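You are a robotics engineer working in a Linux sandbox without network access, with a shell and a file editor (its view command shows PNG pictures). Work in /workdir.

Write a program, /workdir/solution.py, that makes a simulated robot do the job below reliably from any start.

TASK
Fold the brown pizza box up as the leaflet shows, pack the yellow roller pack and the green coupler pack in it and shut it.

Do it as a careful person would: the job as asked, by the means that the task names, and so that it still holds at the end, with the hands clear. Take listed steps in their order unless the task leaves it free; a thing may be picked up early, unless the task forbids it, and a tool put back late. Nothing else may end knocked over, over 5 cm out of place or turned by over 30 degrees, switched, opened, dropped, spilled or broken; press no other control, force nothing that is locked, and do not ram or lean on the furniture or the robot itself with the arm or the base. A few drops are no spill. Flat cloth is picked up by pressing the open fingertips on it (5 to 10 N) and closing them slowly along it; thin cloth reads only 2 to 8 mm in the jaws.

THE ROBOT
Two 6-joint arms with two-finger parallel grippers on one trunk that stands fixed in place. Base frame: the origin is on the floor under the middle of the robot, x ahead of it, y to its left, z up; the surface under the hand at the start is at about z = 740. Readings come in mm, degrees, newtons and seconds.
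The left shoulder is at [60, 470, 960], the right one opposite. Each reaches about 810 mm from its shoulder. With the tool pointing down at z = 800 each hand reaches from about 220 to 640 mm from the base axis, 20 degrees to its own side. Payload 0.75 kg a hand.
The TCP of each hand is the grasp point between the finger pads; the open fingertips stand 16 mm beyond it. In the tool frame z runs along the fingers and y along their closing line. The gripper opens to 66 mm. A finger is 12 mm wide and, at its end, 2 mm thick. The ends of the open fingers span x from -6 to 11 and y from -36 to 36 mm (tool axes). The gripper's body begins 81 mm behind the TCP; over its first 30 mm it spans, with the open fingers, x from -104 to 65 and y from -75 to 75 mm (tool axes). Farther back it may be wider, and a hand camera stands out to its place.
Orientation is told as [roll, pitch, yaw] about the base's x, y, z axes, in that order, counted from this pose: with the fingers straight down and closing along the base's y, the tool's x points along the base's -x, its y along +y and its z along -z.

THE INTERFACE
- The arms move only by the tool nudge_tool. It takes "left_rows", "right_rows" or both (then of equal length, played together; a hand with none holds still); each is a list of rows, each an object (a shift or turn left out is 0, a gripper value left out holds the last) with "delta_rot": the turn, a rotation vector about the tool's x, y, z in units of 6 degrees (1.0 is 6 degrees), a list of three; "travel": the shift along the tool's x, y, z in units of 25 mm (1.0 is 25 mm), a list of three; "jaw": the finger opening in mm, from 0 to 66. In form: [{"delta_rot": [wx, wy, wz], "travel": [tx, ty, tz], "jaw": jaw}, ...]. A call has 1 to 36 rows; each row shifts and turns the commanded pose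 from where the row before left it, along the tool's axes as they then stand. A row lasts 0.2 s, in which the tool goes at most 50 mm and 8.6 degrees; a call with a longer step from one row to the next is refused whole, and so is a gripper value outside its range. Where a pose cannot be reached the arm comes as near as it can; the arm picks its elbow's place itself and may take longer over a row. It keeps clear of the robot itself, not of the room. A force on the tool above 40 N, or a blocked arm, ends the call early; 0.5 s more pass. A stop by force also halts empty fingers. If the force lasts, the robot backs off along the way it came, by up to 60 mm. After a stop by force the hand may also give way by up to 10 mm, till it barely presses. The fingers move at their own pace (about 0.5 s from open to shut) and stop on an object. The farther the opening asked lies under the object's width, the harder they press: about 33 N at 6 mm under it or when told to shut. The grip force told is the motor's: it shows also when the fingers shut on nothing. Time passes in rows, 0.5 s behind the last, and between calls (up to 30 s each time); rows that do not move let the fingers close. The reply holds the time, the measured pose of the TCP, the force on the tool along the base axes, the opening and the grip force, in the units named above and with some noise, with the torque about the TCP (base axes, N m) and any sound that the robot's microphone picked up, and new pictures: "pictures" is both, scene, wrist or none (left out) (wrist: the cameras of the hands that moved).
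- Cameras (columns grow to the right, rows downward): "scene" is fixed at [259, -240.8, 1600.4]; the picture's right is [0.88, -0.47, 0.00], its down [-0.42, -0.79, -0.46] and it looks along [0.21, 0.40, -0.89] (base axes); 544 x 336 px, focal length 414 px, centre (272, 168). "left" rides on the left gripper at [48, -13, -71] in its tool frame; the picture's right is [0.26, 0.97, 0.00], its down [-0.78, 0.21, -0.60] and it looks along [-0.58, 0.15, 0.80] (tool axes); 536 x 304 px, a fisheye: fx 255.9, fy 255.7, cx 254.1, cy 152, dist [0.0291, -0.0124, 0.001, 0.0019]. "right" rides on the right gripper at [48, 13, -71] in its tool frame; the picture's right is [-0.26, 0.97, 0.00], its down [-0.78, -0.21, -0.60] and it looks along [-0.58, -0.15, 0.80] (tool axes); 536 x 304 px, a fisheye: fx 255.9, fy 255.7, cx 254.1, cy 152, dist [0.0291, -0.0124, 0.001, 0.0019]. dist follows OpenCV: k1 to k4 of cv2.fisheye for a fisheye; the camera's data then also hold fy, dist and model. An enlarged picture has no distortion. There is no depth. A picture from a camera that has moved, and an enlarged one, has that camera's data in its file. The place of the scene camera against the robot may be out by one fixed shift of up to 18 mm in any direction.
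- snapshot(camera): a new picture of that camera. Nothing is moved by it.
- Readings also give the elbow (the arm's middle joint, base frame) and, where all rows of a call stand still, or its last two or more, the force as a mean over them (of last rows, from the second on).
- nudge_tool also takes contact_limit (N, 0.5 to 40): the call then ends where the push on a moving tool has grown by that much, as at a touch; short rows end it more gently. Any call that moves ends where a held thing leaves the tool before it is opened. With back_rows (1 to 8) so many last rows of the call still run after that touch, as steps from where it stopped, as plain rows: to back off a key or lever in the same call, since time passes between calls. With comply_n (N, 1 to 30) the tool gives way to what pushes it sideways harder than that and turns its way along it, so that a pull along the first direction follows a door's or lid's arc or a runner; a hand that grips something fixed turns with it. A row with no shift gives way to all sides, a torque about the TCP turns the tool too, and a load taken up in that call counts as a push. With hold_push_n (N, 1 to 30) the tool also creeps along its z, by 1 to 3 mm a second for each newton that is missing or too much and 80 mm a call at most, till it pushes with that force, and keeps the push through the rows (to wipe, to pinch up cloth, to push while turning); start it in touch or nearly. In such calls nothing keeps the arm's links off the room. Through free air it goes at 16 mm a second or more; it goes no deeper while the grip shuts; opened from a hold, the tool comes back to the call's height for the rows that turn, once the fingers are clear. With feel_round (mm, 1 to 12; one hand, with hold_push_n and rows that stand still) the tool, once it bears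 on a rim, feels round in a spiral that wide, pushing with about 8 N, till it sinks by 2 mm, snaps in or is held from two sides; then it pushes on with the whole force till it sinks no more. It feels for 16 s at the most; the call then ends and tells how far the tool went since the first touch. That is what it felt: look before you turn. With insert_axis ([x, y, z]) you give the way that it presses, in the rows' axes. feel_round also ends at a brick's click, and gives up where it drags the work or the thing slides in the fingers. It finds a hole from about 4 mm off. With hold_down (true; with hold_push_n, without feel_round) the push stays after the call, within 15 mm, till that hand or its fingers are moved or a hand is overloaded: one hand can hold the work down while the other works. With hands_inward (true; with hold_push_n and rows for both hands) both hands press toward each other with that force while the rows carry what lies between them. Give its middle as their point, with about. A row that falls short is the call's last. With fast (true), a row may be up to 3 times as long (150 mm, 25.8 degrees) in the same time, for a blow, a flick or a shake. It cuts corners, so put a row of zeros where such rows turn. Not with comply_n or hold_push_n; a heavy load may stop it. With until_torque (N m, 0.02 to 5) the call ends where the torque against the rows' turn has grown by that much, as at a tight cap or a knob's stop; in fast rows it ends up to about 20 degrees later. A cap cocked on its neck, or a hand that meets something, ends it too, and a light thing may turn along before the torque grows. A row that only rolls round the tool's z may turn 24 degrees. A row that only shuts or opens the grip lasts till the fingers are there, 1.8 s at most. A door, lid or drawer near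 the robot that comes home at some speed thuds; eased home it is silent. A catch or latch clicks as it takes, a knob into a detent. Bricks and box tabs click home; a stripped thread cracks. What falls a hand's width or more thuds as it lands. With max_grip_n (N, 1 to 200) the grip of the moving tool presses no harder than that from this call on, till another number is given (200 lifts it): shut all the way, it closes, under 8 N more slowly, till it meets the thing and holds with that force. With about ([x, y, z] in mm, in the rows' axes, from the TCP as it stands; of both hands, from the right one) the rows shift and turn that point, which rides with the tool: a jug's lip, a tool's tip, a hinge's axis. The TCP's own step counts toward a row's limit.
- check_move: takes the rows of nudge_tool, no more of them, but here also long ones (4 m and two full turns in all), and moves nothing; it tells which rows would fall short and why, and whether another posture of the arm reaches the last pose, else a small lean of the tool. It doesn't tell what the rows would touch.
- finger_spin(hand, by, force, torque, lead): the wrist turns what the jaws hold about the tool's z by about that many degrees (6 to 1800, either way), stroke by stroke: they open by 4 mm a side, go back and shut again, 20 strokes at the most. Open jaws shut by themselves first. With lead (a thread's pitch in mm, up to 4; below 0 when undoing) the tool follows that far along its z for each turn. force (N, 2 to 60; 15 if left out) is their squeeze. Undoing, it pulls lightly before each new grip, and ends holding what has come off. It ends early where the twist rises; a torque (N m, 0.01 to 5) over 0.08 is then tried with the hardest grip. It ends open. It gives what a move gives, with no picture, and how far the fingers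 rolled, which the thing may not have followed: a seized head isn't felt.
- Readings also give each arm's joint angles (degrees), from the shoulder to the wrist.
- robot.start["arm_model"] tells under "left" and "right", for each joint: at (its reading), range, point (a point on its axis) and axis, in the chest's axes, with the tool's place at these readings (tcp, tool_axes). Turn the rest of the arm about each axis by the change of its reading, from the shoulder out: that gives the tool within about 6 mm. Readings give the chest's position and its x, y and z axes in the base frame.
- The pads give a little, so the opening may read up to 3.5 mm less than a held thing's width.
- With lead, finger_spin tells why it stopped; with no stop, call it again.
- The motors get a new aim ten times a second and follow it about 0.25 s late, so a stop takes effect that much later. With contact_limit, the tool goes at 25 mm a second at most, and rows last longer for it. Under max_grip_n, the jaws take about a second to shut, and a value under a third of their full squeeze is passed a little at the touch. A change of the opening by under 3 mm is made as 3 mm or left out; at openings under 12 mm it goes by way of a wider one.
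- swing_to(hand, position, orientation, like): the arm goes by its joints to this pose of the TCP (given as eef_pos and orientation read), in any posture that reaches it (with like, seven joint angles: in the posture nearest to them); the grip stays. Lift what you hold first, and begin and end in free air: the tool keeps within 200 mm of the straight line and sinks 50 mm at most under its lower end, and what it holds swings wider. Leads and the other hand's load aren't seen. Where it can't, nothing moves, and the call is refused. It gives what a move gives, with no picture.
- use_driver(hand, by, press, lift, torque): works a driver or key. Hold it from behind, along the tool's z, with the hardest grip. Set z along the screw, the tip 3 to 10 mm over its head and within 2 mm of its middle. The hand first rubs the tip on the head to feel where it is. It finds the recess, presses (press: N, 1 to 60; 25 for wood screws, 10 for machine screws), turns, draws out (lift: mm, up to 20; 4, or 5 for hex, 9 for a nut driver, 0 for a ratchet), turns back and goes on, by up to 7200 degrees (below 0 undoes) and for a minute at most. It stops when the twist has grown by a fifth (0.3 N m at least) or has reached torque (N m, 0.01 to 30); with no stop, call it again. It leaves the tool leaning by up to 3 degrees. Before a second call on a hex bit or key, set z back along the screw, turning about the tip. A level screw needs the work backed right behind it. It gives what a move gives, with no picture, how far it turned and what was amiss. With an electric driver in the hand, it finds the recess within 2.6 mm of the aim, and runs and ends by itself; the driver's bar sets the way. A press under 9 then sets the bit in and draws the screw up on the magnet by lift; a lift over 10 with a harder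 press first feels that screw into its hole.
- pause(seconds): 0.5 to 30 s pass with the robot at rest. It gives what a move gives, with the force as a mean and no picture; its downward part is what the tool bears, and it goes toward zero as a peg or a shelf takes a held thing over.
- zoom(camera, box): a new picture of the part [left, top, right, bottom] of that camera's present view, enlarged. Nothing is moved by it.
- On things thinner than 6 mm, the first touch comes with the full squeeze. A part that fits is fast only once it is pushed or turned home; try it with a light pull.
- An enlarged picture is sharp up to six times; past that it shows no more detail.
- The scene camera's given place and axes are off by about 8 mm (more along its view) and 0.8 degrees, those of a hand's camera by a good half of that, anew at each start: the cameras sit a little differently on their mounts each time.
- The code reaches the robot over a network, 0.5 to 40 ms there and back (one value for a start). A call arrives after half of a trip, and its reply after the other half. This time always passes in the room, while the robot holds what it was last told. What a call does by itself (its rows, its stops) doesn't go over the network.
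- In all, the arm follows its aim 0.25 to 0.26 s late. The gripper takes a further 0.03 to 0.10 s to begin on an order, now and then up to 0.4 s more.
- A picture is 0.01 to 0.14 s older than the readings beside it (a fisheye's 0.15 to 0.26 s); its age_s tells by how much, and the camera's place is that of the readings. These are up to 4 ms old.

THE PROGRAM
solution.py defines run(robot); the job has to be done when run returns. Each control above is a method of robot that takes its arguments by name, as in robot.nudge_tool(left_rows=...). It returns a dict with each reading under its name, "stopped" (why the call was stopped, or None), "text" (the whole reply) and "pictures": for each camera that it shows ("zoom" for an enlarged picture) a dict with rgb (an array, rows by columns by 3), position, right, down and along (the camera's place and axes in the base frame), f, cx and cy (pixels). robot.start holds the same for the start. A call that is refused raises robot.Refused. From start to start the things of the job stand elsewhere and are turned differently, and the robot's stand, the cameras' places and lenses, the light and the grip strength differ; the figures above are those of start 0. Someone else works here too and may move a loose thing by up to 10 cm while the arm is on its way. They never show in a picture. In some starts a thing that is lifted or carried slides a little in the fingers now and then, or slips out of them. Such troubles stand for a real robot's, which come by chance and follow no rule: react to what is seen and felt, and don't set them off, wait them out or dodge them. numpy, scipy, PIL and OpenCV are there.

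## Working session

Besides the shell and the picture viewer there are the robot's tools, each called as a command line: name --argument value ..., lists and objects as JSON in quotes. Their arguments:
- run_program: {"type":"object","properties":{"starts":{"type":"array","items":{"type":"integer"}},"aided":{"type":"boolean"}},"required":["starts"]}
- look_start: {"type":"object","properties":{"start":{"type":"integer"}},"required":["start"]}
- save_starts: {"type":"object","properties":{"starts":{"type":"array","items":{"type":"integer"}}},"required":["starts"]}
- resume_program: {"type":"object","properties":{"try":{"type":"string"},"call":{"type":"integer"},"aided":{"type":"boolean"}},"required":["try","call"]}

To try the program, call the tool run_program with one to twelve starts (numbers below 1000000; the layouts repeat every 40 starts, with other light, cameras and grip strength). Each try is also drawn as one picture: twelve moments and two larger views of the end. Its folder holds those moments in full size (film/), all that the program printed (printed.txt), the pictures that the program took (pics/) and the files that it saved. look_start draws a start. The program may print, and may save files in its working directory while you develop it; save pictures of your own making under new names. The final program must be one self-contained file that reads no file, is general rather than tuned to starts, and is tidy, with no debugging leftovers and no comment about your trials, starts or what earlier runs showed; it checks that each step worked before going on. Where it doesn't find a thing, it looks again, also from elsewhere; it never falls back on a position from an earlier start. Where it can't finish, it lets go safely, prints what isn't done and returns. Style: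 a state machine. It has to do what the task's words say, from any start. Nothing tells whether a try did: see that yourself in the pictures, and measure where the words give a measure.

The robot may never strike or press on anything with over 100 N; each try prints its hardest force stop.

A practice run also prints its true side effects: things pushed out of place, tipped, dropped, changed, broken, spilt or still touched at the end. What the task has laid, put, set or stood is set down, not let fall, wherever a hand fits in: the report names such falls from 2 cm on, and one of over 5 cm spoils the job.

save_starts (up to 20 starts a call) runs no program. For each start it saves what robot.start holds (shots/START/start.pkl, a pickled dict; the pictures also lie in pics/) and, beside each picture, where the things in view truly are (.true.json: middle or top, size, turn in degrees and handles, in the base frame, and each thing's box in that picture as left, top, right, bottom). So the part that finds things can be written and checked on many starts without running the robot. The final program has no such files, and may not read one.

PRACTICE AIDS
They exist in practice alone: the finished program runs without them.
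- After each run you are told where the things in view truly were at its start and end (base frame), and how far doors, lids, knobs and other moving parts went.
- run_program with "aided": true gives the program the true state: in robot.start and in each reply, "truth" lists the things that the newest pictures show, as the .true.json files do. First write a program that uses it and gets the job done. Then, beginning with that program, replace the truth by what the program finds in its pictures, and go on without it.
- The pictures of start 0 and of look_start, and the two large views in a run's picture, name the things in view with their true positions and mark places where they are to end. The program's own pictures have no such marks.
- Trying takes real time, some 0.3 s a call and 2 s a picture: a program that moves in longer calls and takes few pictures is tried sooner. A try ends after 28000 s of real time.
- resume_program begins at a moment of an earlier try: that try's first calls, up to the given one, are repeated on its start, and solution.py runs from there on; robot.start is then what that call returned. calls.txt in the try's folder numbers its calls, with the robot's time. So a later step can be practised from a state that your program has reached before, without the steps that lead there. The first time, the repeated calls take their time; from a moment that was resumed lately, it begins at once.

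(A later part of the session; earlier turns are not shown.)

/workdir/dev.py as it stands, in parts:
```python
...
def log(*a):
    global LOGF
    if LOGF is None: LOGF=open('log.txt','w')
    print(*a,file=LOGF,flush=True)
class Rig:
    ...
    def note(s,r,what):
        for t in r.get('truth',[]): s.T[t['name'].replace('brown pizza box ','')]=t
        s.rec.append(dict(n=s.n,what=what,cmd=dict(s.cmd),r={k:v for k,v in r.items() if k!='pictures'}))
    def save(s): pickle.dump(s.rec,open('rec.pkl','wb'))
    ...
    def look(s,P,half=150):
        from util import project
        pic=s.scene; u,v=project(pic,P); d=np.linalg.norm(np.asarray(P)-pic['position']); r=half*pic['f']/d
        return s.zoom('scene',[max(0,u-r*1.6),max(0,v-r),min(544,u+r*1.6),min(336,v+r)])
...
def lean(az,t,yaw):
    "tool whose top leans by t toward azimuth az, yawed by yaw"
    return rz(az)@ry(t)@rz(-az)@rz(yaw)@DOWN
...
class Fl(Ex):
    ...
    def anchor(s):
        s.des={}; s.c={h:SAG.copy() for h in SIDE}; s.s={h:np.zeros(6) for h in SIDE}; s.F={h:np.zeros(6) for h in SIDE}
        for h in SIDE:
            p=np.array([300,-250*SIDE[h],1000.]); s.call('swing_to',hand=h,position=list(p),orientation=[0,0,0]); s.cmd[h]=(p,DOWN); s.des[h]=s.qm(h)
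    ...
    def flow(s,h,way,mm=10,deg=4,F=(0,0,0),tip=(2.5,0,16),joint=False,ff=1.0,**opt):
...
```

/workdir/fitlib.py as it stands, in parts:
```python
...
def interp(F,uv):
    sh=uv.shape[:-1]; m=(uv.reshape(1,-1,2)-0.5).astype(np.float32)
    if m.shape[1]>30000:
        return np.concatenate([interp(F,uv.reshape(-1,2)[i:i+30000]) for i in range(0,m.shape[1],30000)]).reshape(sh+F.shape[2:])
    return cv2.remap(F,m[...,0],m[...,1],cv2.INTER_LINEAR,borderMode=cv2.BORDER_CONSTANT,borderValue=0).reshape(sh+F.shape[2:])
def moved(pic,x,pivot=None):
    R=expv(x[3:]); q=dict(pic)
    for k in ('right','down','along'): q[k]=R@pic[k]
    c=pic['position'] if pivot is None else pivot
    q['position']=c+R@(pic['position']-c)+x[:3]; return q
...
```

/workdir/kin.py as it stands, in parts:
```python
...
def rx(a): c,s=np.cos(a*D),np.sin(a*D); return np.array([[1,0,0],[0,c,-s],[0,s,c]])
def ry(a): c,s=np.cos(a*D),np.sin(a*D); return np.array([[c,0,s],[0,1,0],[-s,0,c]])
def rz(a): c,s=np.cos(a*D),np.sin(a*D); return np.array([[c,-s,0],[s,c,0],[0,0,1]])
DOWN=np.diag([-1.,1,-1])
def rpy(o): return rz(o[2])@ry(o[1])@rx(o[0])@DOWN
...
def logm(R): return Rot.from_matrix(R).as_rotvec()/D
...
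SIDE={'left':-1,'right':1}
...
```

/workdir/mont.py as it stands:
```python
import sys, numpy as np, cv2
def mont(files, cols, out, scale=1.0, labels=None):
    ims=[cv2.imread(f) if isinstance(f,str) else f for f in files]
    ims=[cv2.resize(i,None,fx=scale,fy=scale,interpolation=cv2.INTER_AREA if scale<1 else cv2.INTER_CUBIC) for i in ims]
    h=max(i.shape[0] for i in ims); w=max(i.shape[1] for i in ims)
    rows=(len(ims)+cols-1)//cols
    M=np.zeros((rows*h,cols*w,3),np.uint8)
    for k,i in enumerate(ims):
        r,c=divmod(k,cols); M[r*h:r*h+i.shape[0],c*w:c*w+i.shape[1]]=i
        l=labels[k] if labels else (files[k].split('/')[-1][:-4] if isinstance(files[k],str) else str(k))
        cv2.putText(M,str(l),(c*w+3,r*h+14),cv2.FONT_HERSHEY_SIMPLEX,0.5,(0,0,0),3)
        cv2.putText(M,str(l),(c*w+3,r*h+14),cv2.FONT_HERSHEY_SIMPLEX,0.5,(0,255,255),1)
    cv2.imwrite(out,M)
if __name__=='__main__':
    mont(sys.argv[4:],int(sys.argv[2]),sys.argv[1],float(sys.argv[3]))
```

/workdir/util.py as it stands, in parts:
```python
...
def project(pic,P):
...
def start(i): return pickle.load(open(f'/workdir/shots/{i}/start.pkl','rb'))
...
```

View /workdir/view/a.png

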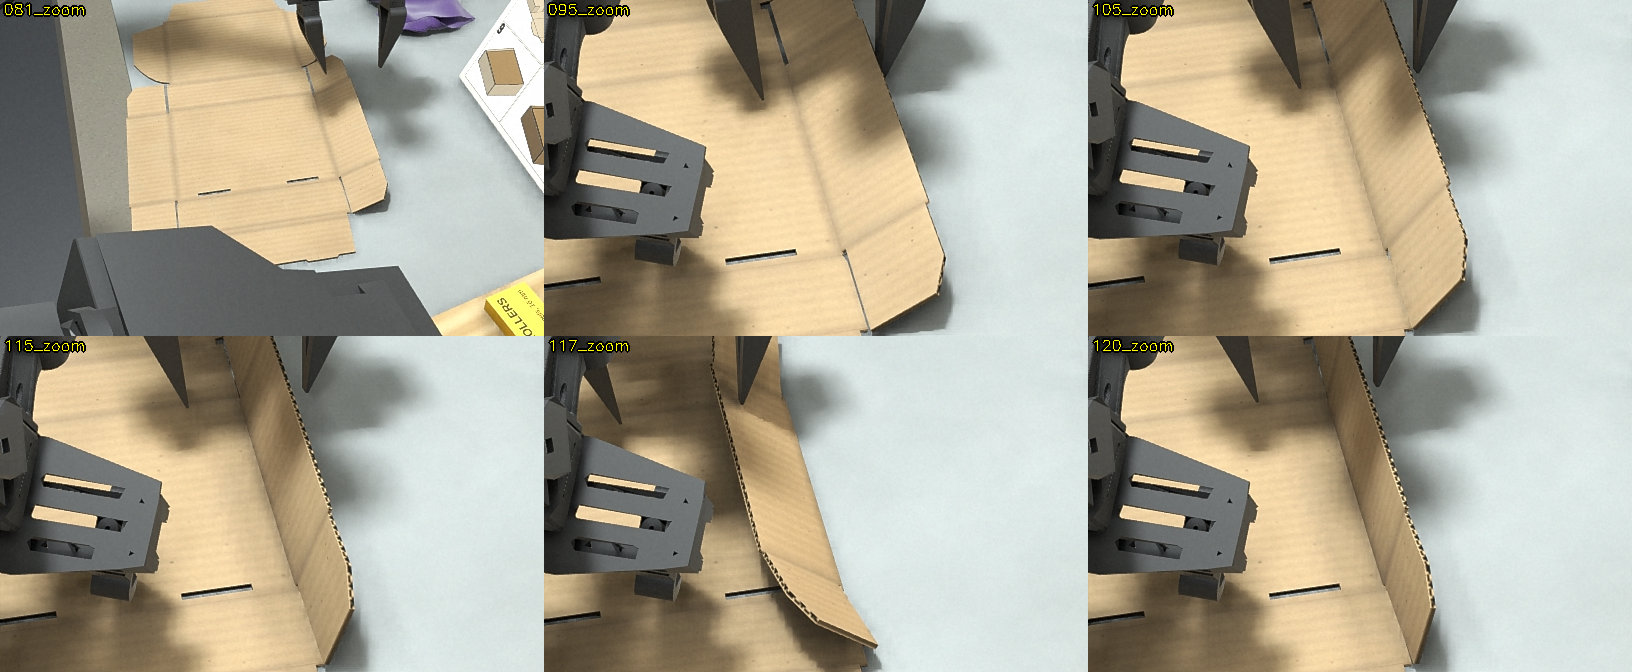

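```bash
cd /workdir; cat > solution.py <<'E'
import sys,re; sys.path.insert(0,'/workdir')
from dev import *
def run(robot):
    g=Fl(robot); g.scene=robot.start['pictures']['scene']; g.anchor()
    def rows(p,R,way):
        out=[]
        for p2,R2 in way:
            out.append(dict(travel=list(map(float,R.T@(p2-p)/25)),delta_rot=list(map(float,logm(R.T@R2)/6)))); p,R=p2,R2
        return out
    def probe(h,R,P0,d,n=30,tag=''):
        p0,R0=g.cmd[h]; way=[(P0+[0,0,120]-R[:,2]*16,R)]+[(P0+np.array(d)*k-R[:,2]*16,R) for k in range(n)]
        try: t=robot.check_move(**{h+'_rows':rows(p0,R0,way)})['text']
        except Exception as e: t=str(e)
        m=re.search(r'rows? (\d+)',t)
        log(tag,(P0+np.array(d)*(int(m.group(1))-2)) if m else None,t[:170].replace('\n',' '))
    g.flow('right',(np.array([300,-430,950.]),DOWN),mm=40,joint=True)
    for y in (100,330):
        for yaw in (-90,90):
            for tilt in (0,10):
                probe('left',ry(tilt)@rz(yaw)@DOWN,np.array([340,y,740.]),(-5,0,0),tag=f'y{y} yaw{yaw} t{tilt}')
    for yaw in (0,):
        for z in (740,775): probe('left',rz(yaw)@DOWN,np.array([340,100,z+0.]),(-5,0,0),tag=f'yaw{yaw} z{z}')
    probe('left',rx(-20)@rz(-90)@DOWN,np.array([340,100,740.]),(-5,0,0),tag='lean20')
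    g.flow('right',(np.array([380,-20,830.]),lean(-110,30,70)),mm=40,joint=True)
    for yaw in (-90,90,0):
        probe('left',rz(yaw)@DOWN,np.array([380,200,815.]),(0,-6,0),n=34,tag=f'hands yaw{yaw}')
    g.flow('left',(np.array([380,150,830.]),rz(-90)@DOWN),mm=40,joint=True)
    g.look([380,50,900],200)
E
```

```text
(no output)
```

run_program --starts '[6]'

```text
start 6: the program ran to its end; ended at 15 s after 20 calls; force stops 0; side effects: none; picture: runs/015_start6/film.png
truly, at the start (base frame, mm): brown pizza box middle [380.0, 126.0, 741.0], turned -5.0 degrees; yellow roller pack middle [556.0, -203.0, 757.0], turned 99.0 degrees; brown pizza box inside top [381.0, 128.0, 743.0], turned -5.0 degrees; green coupler pack middle [447.0, -221.0, 757.0], turned 99.0 degrees; brown pizza box back wall middle [390.0, 234.0, 741.0], turned to -0.0 degrees (shut 90.0, open 0.0); brown pizza box left back ear middle [272.0, 244.0, 741.0], turned to 0.0 degrees (shut 90.0, open 0.0); brown pizza box left side middle [263.0, 136.0, 741.0], turned to -0.0 degrees (shut 90.0, open 0.0); brown pizza box right back ear middle [507.0, 224.0, 741.0], turned to 0.0 degrees (shut 90.0, open 0.0); brown pizza box right side middle [498.0, 117.0, 741.0], turned to 0.0 degrees (shut 90.0, open 0.0); brown pizza box lid middle [398.0, 337.0, 741.0], turned to 0.0 degrees (shut 90.0, open 0.0); brown pizza box front wall middle [371.0, 19.0, 741.0], turned to -0.0 degrees (shut 90.0, open 0.0); brown pizza box left lid wing middle [291.0, 349.0, 741.0], turned to 0.0 degrees (shut 90.0, open 0.0); brown pizza box left front ear middle [254.0, 29.0, 741.0], turned to -0.0 degrees (shut 90.0, open 0.0); brown pizza box right lid wing middle [506.0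, 331.0, 741.0], turned to 0.0 degrees (shut 90.0, open 0.0); brown pizza box wall top middle [369.0, -11.0, 741.0], turned to -0.0 degrees (shut 90.0, open 0.0); brown pizza box right front ear middle [489.0, 9.0, 741.0], turned to -0.0 degrees (shut 90.0, open 0.0)
truly, at the end (base frame, mm): brown pizza box middle [380.0, 126.0, 741.0], turned -5.0 degrees; yellow roller pack middle [556.0, -203.0, 757.0], turned 99.0 degrees; brown pizza box inside top [381.0, 128.0, 743.0], turned -5.0 degrees; green coupler pack middle [447.0, -221.0, 757.0], turned 99.0 degrees; brown pizza box wall top middle [369.0, -11.0, 741.0], turned to -0.0 degrees (shut 90.0, open 0.0); brown pizza box inner wall middle [366.0, -41.0, 741.0], turned to -0.0 degrees (shut 90.0, open 0.0); brown pizza box front wall middle [371.0, 19.0, 741.0], turned to -0.0 degrees (shut 90.0, open 0.0); brown pizza box back wall middle [390.0, 234.0, 741.0], turned to -0.0 degrees (shut 90.0, open 0.0); brown pizza box right front ear middle [489.0, 9.0, 741.0], turned to -0.0 degrees (shut 90.0, open 0.0); brown pizza box left side middle [263.0, 136.0, 741.0], turned to -0.0 degrees (shut 90.0, open 0.0); brown pizza box right side middle [498.0, 117.0, 741.0], turned to 0.0 degrees (shut 90.0, open 0.0); brown pizza box left front ear middle [254.0, 29.0, 741.0], turned to -0.0 degrees (shut 90.0, open 0.0); brown pizza box left back ear middle [272.0, 244.0, 741.0], turned to 0.0 degrees (shut 90.0, open 0.0); brown pizza box right back ear middle [507.0, 224.0, 741.0], turned to 0.0 degrees (shut 90.0, open 0.0); brown pizza box lid middle [398.0, 337.0, 741.0], turned to 0.0 degrees (shut 90.0, open 0.0); brown pizza box left lid wing middle [291.0, 349.0, 741.0], turned to 0.0 degrees (shut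 90.0, open 0.0)
truly, parts that move: brown pizza box back wall turns from 90 (shut) to 0 (open) degrees: -0 at the start, -0 to -0 on the way, -0 at the end; brown pizza box left back ear turns from 90 (shut) to 0 (open) degrees: 0 at the start, 0 to 0 on the way, 0 at the end; brown pizza box left side turns from 90 (shut) to 0 (open) degrees: -0 at the start, -0 to -0 on the way, -0 at the end; brown pizza box right back ear turns from 90 (shut) to 0 (open) degrees: 0 at the start, 0 to 0 on the way, 0 at the end; brown pizza box right side turns from 90 (shut) to 0 (open) degrees: 0 at the start, 0 to 0 on the way, 0 at the end; brown pizza box lid turns from 90 (shut) to 0 (open) degrees: 0 at the start, 0 to 0 on the way, 0 at the end; brown pizza box front wall turns from 90 (shut) to 0 (open) degrees: -0 at the start, -0 to -0 on the way, -0 at the end; brown pizza box left lid wing turns from 90 (shut) to 0 (open) degrees: 0 at the start, 0 to 0 on the way, 0 at the end
```

```bash
cd /workdir; cut -c1-250 $(ls -d runs/* | tail -1)/log.txt; python3 - <<'E'
from fitlib import *
H,data=pickle.load(open('cal6b.pkl','rb'))
for d in data[:22:4]:
    p=d['pic']; R=d['R']; print((R.T@(p['position']-d['p'])).round(2),(R.T@p['along']).round(4),(d['q']-np.array(d['rr']['left_joint angles'])[[0,1,3,4,5,6]]).round(2))
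E
```

```text
y100 yaw-90 t0 [250. 100. 740.] left hand would fall short: row 20, 21, 22, 23, 24, 25, 26, 27, 28, 29, 30, 31 (row 20: the arm would meet the robot's body; short by 4.0 mm and 0.0 degrees; no clear pos
y100 yaw-90 t10 [220. 100. 740.] left hand would fall short: row 26, 27, 28, 29, 30, 31 (row 26: the arm would meet the robot's body; short by 5.0 mm and 0.0 degrees; no clear posture reaches the last po
y100 yaw90 t0 [250. 100. 740.] left hand would fall short: row 20, 21, 22, 23, 24, 25, 26, 27, 28, 29, 30, 31 (row 20: the arm would meet the robot's body; short by 4.0 mm and 0.0 degrees; no clear pos
y100 yaw90 t10 [220. 100. 740.] left hand would fall short: row 26, 27, 28, 29, 30, 31 (row 26: the arm would meet the robot's body; short by 5.0 mm and 0.0 degrees; no clear posture reaches the last po
y330 yaw-90 t0 [250. 330. 740.] left hand would fall short: row 20, 21, 22, 23, 24, 25, 26, 27, 28, 29, 30, 31 (row 20: the arm would meet the robot's body; short by 4.0 mm and 0.0 degrees; no clear pos
y330 yaw-90 t10 [220. 330. 740.] left hand would fall short: row 26, 27, 28, 29, 30, 31 (row 26: the arm would meet the robot's body; short by 5.0 mm and 0.0 degrees; no clear posture reaches the last po
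y330 yaw90 t0 [250. 330. 740.] left hand would fall short: row 20, 21, 22, 23, 24, 25, 26, 27, 28, 29, 30, 31 (row 20: the arm would meet the robot's body; short by 4.0 mm and 0.0 degrees; no clear pos
y330 yaw90 t10 [220. 330. 740.] left hand would fall short: row 26, 27, 28, 29, 30, 31 (row 26: the arm would meet the robot's body; short by 5.0 mm and 0.0 degrees; no clear posture reaches the last po
yaw0 z740 [235. 100. 740.] left hand would fall short: row 23, 24, 25, 26, 27, 28, 29, 30, 31 (row 23: the arm would meet the robot's body; short by 5.0 mm and 0.0 degrees; no clear posture reaches
yaw0 z775 [200. 100. 775.] left hand would fall short: row 30, 31 (row 30: the arm would meet the robot's body; short by 3.0 mm and 0.0 degrees; no clear posture reaches the last pose from here; it
lean20 [250. 100. 740.] left hand would fall short: row 20, 21, 22, 23, 24, 25, 26, 27, 28, 29, 30, 31 (row 20: the arm would meet the robot's body; short by 4.0 mm and 0.0 degrees; no clear pos
hands yaw-90 [380.  68. 815.] left hand would fall short: row 24, 25, 26, 27, 28, 29, 30, 31, 32, 33, 34, 35 (row 24: the arm would meet the other arm; short by 6.0 mm and 0.0 degrees; no clear postur
hands yaw90 [380.  68. 815.] left hand would fall short: row 24, 25, 26, 27, 28, 29, 30, 31, 32, 33, 34, 35 (row 24: the arm would meet the other arm; short by 5.0 mm and 0.0 degrees; no clear postur
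hands yaw0 [380.  68. 815.] left hand would fall short: row 24, 25, 26, 27, 28, 29, 30, 31, 32, 33, 34, 35 (row 24: the arm would meet the other arm; short by 5.0 mm and 0.0 degrees; no clear postur
[ 43.09 -11.22 -65.57] [-0.5758  0.1528  0.8032] [ 0.01  0.09 -0.08 -0.09  0.06  0.12]
[ 43.94 -11.09 -65.17] [-0.5768  0.1524  0.8026] [ 0.02 -0.05  0.04  0.03 -0.01  0.  ]
[ 43.39 -11.05 -65.44] [-0.577   0.153   0.8024] [ 0.    0.02 -0.05 -0.07  0.07  0.07]
[ 43.5  -11.57 -65.51] [-0.5768  0.1538  0.8022] [ 0.05 -0.03  0.05 -0.02 -0.07  0.1 ]
[ 43.44 -10.97 -65.41] [-0.5768  0.1527  0.8025] [ 0.03  0.06 -0.04  0.    0.09  0.05]
[ 43.52 -11.41 -65.61] [-0.5763  0.1536  0.8027] [ 0.01  0.01  0.03 -0.06 -0.06  0.11]
```

```bash
cd /workdir; python3 - <<'E'
from util import *
from kin import *
np.set_printoptions(precision=1,suppress=True,linewidth=200)
ims=[]
for i in range(40):
  s=start(i); o=[]
  for h in SIDE:
    p=s['pictures'][h]; R=rpy(s[h+'_orientation']); o+=[R.T@(p['position']-s[h+'_eef_pos']),p['f'],p['cx']]
  if i<16: print(i,*o)
ims=[start(i)['pictures']['left']['rgb'][...,::-1] for i in range(12)]
mont(ims,4,'view/a.png',0.8)
E
```

```text
0 [ 48.5 -12.9 -70.9] 255.9 254.1 [ 47.9  12.  -71.2] 255.9 254.1
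1 [ 47.6 -12.4 -71.1] 255.9 254.1 [ 48.2  13.2 -71. ] 255.9 254.1
2 [ 48.7 -12.5 -70.9] 255.9 254.1 [ 48.8  12.8 -71.1] 255.9 254.1
3 [ 47.4 -12.5 -70.9] 255.9 254.1 [ 47.7  13.5 -71.1] 255.9 254.1
4 [ 48.5 -12.9 -70.7] 255.9 254.1 [ 48.5  12.4 -71.2] 255.9 254.1
5 [ 47.5 -12.7 -71.1] 255.9 254.1 [ 47.7  13.2 -71.1] 255.9 254.1
6 [ 43.8 -11.3 -65.3] 255.9 254.1 [ 48.2  12.6 -71. ] 255.9 254.1
7 [ 47.5 -12.5 -71.1] 255.9 254.1 [ 47.8  13.  -71.2] 255.9 254.1
8 [ 47.6 -13.1 -71.1] 255.9 254.1 [ 47.2  12.7 -71.3] 255.9 254.1
9 [ 48.1 -12.1 -71.2] 255.9 254.1 [ 48.3  13.1 -71.2] 255.9 254.1
10 [ 48.  -12.2 -71.1] 255.9 254.1 [ 48.2  13.4 -71.1] 255.9 254.1
11 [ 47.4 -12.9 -71.3] 255.9 254.1 [ 47.5  13.1 -70.7] 255.9 254.1
12 [ 48.  -12.4 -70.9] 255.9 254.1 [ 48.3  13.1 -71.3] 255.9 254.1
13 [ 48.  -12.4 -71.1] 255.9 254.1 [ 48.6  13.2 -71.4] 255.9 254.1
14 [ 48.7 -12.6 -71.2] 255.9 254.1 [ 48.9  12.7 -70.9] 255.9 254.1
15 [ 47.6 -13.  -71. ] 255.9 254.1 [ 47.1  12.7 -71.1] 255.9 254.1
```

View /workdir/view/a.png

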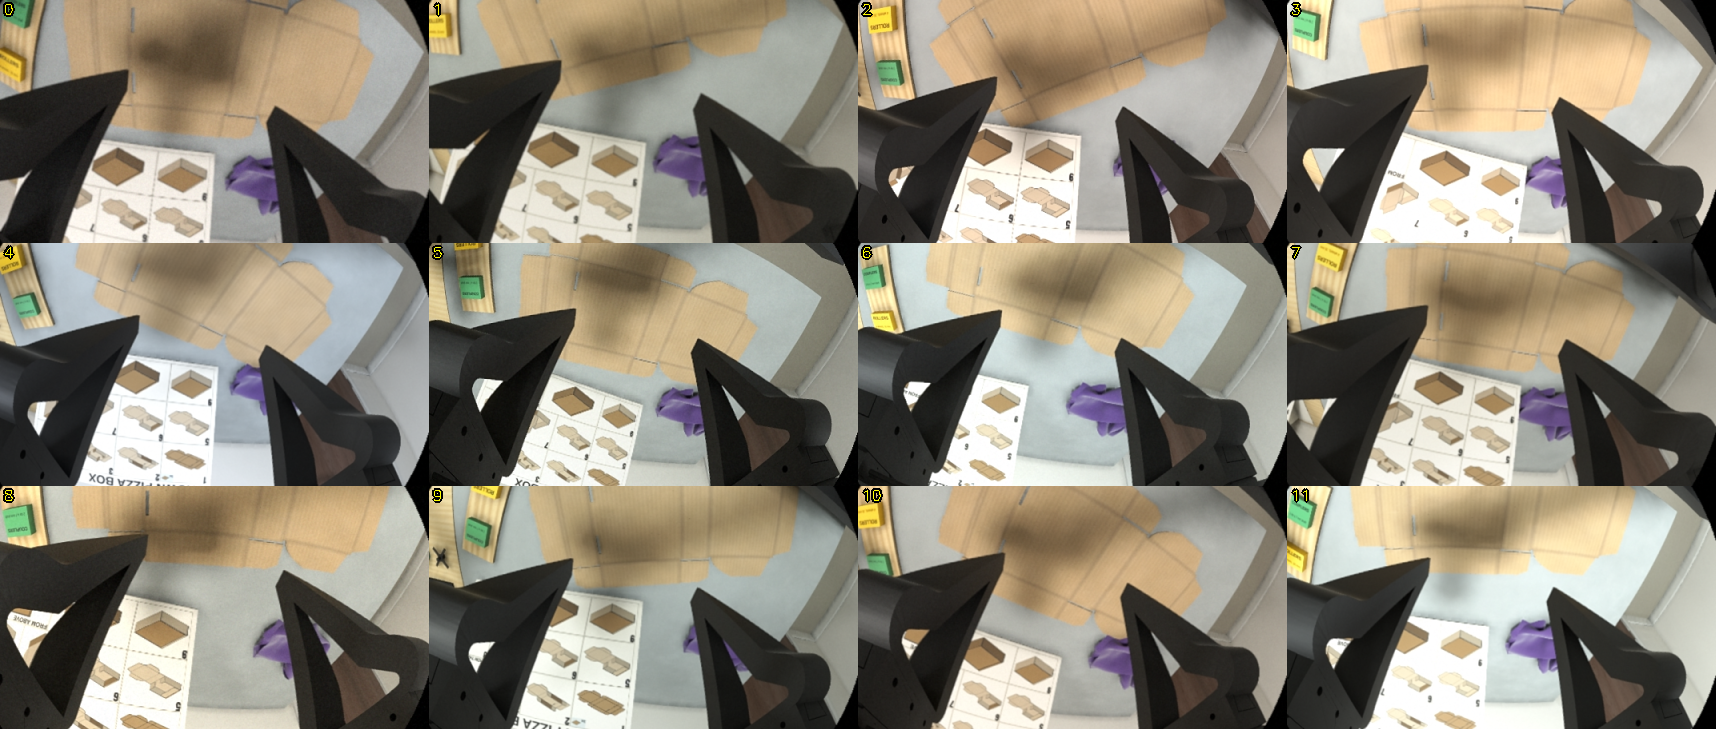

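```bash
cd /workdir; cat > t7.py <<'E'
from fitlib import *
np.set_printoptions(precision=2,suppress=True,linewidth=200)
def model(g,gap):
    xf,xn,t,a1,b1,a3,b3,c3=g; P=[];T=[];O=[]
    for s in (-1,1):
        h=gap/2
        for d in np.arange(2,40,3.): P.append((xf-a1*d,s*(h+b1*d),16-d)); T.append((-a1,s*b1,-1)); O.append((-1,-s,0))
        for x in np.linspace(xf+2,xn-2,6): P.append((x,s*h,16)); T.append((1,0,0)); O.append((0,-s,.3))
        for d in np.arange(2,26,2.): P.append((xn+a3*d,s*(h+t+b3*d+c3*d*d/100),16-d)); T.append((a3,s*b3,-1)); O.append((1,s*.2,.3))
    return np.array(P),np.array(T,float),np.array(O,float)
def toolpic(s,h):
    p=dict(s['pictures'][h]); R=rpy(s[h+'_orientation'])
    for k in ('right','down','along'): p[k]=R.T@p[k]
    p['position']=R.T@(p['position']-s[h+'_eef_pos']); return p
def find(q,F,P,T,O,rng):
    uv=project(q,P); t=project(q,P+T*.1)-uv; t/=np.linalg.norm(t,axis=1)[:,None]; n=np.c_[t[:,1],-t[:,0]]
    n*=np.sign((n*(project(q,P+O*.1)-uv)).sum(1))[:,None]
    s=np.arange(-rng-1,rng+1.01,0.5); v=interp(F,uv[:,None]+s[None,:,None]*n[:,None]); g=v[:,2:]-v[:,:-2]; s=s[1:-1]
    i=np.clip(g.argmax(1),1,len(s)-2); r=np.arange(len(P)); a,b,c=g[r,i-1],g[r,i],g[r,i+1]
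    return uv+(s[i]+0.5*np.clip(0.5*(a-c)/np.minimum(a-2*b+c,-1e-6),-1,1))[:,None]*n,n,b>6
g=np.array([-3.5,8.5,2,.36,.087,.36,.42,0]); Dt=[]
for i in range(40):
    s=start(i)
    for h in SIDE:
        p=toolpic(s,h); F=cv2.GaussianBlur(p['rgb'].astype(np.float32).max(2),(0,0),0.7); gap=s[h+'_finger_gap']; P,T,O=model(g,gap)
        uv=project(p,P); t=project(p,P+T*.1)-uv; t/=np.linalg.norm(t,axis=1)[:,None]; n=np.c_[t[:,1],-t[:,0]]; n*=np.sign((n*(project(p,P+O*.1)-uv)).sum(1))[:,None]
        G=np.mgrid[-16:16.1:1.5,-16:16.1:1.5,-20:20.1:2.5].reshape(3,-1).T; U=project(p,P[None]-G[:,None]); Fb=cv2.GaussianBlur(np.minimum(F,110),(0,0),1.5)
        sc=(interp(Fb,U+3*n)-interp(Fb,U-3*n)).sum(1); Dt.append(dict(p=p,F=F,gap=gap,x=np.r_[G[sc.argmax()],0,0,0],i=i,h=h))
for it,rng in enumerate((5,4,3,2,2)):
    A=np.eye(8)*1e-3;b=np.zeros(8);res=[]
    for d in Dt:
        P,T,O=model(g,d['gap']); e,n,ok=find(moved(d['p'],d['x']),d['F'],P,T,O,rng)
        f=lambda x,g=g: np.r_[((project(moved(d['p'],x),model(g,d['gap'])[0])-e)*n).sum(1)[ok]/0.3,x[:3]/6,x[3:]/0.4]
        s=least_squares(f,d['x'],loss='cauchy',f_scale=2); d['x']=s.x; r=f(s.x); w=1/np.sqrt(1+(r/2)**2); res.append(r[:-6]*.3); d['rms']=np.median(abs(r[:-6]*.3))
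        Jc=np.array([(f(s.x+np.eye(6)[k]*.01)-r)/.01 for k in range(6)]).T*w[:,None]; Jg=np.array([(f(s.x,g+np.eye(8)[k]*.001)-r)/.001 for k in range(8)]).T*w[:,None]
        Q=np.eye(len(r))-Jc@np.linalg.pinv(Jc); A+=Jg.T@Q@Jg; b-=Jg.T@Q@(r*w)
    g=g+np.linalg.solve(A,b); X=np.array([d['x'] for d in Dt]); print(g.round(3).tolist(),np.median(abs(np.concatenate(res))),X.mean(0),X.std(0))
for d in Dt[12:14]: print(d['h'],d['x'])
print(np.sort([d['rms'] for d in Dt])[-6:], abs(X).max(0))
ims=[]
for d in Dt[:6]:
    im=cv2.resize(d['p']['rgb'][...,::-1],None,fx=2,fy=2)
    for u in project(moved(d['p'],d['x']),model(g,d['gap'])[0]): cv2.circle(im,(int(u[0]*2),int(u[1]*2)),1,(0,0,255),-1)
    ims.append(im[60:460,200:850])
mont(ims,3,'view/a.png',0.8)
E
python3 t7.py
```

```text
[-2.725, 9.604, 3.043, 0.347, 0.091, 0.274, 0.292, 0.114] 0.4980623227025533 [-1.26 -0.13  7.97 -0.04  0.17  0.08] [4.53 3.44 4.93 0.95 1.77 0.66]
[-2.195, 10.36, 0.754, 0.338, 0.087, 0.224, 0.374, -0.008] 0.2618868876097649 [ 1.12  0.01  7.1   0.04 -1.33  0.11] [3.83 3.1  4.88 0.6  0.58 0.41]
[-1.725, 10.05, 0.047, 0.333, 0.086, 0.22, 0.377, 0.001] 0.14219933476056112 [-0.11 -0.18  4.21 -0.06 -0.04  0.04] [3.76 2.9  4.99 0.35 0.34 0.41]
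[-1.579, 10.255, -1.342, 0.326, 0.082, 0.226, 0.356, -0.013] 0.15028412544305444 [ 0.11 -0.14  1.8  -0.03  0.    0.04] [3.79 2.93 5.05 0.48 0.33 0.37]
[-1.515, 9.128, -0.038, 0.343, 0.091, 0.213, 0.438, -0.134] 0.2050864339777051 [-0.16 -0.17  0.83 -0.03  0.22  0.03] [3.67 3.02 5.14 0.36 0.37 0.53]
left [  8.63  -2.58 -14.72  -0.17   0.11  -0.18]
right [-5.96 -3.19  2.86 -0.46 -1.26  0.07]
[0.27 0.28 0.29 0.29 0.29 0.35] [12.48  8.33 14.72  1.04  1.26  1.11]
```

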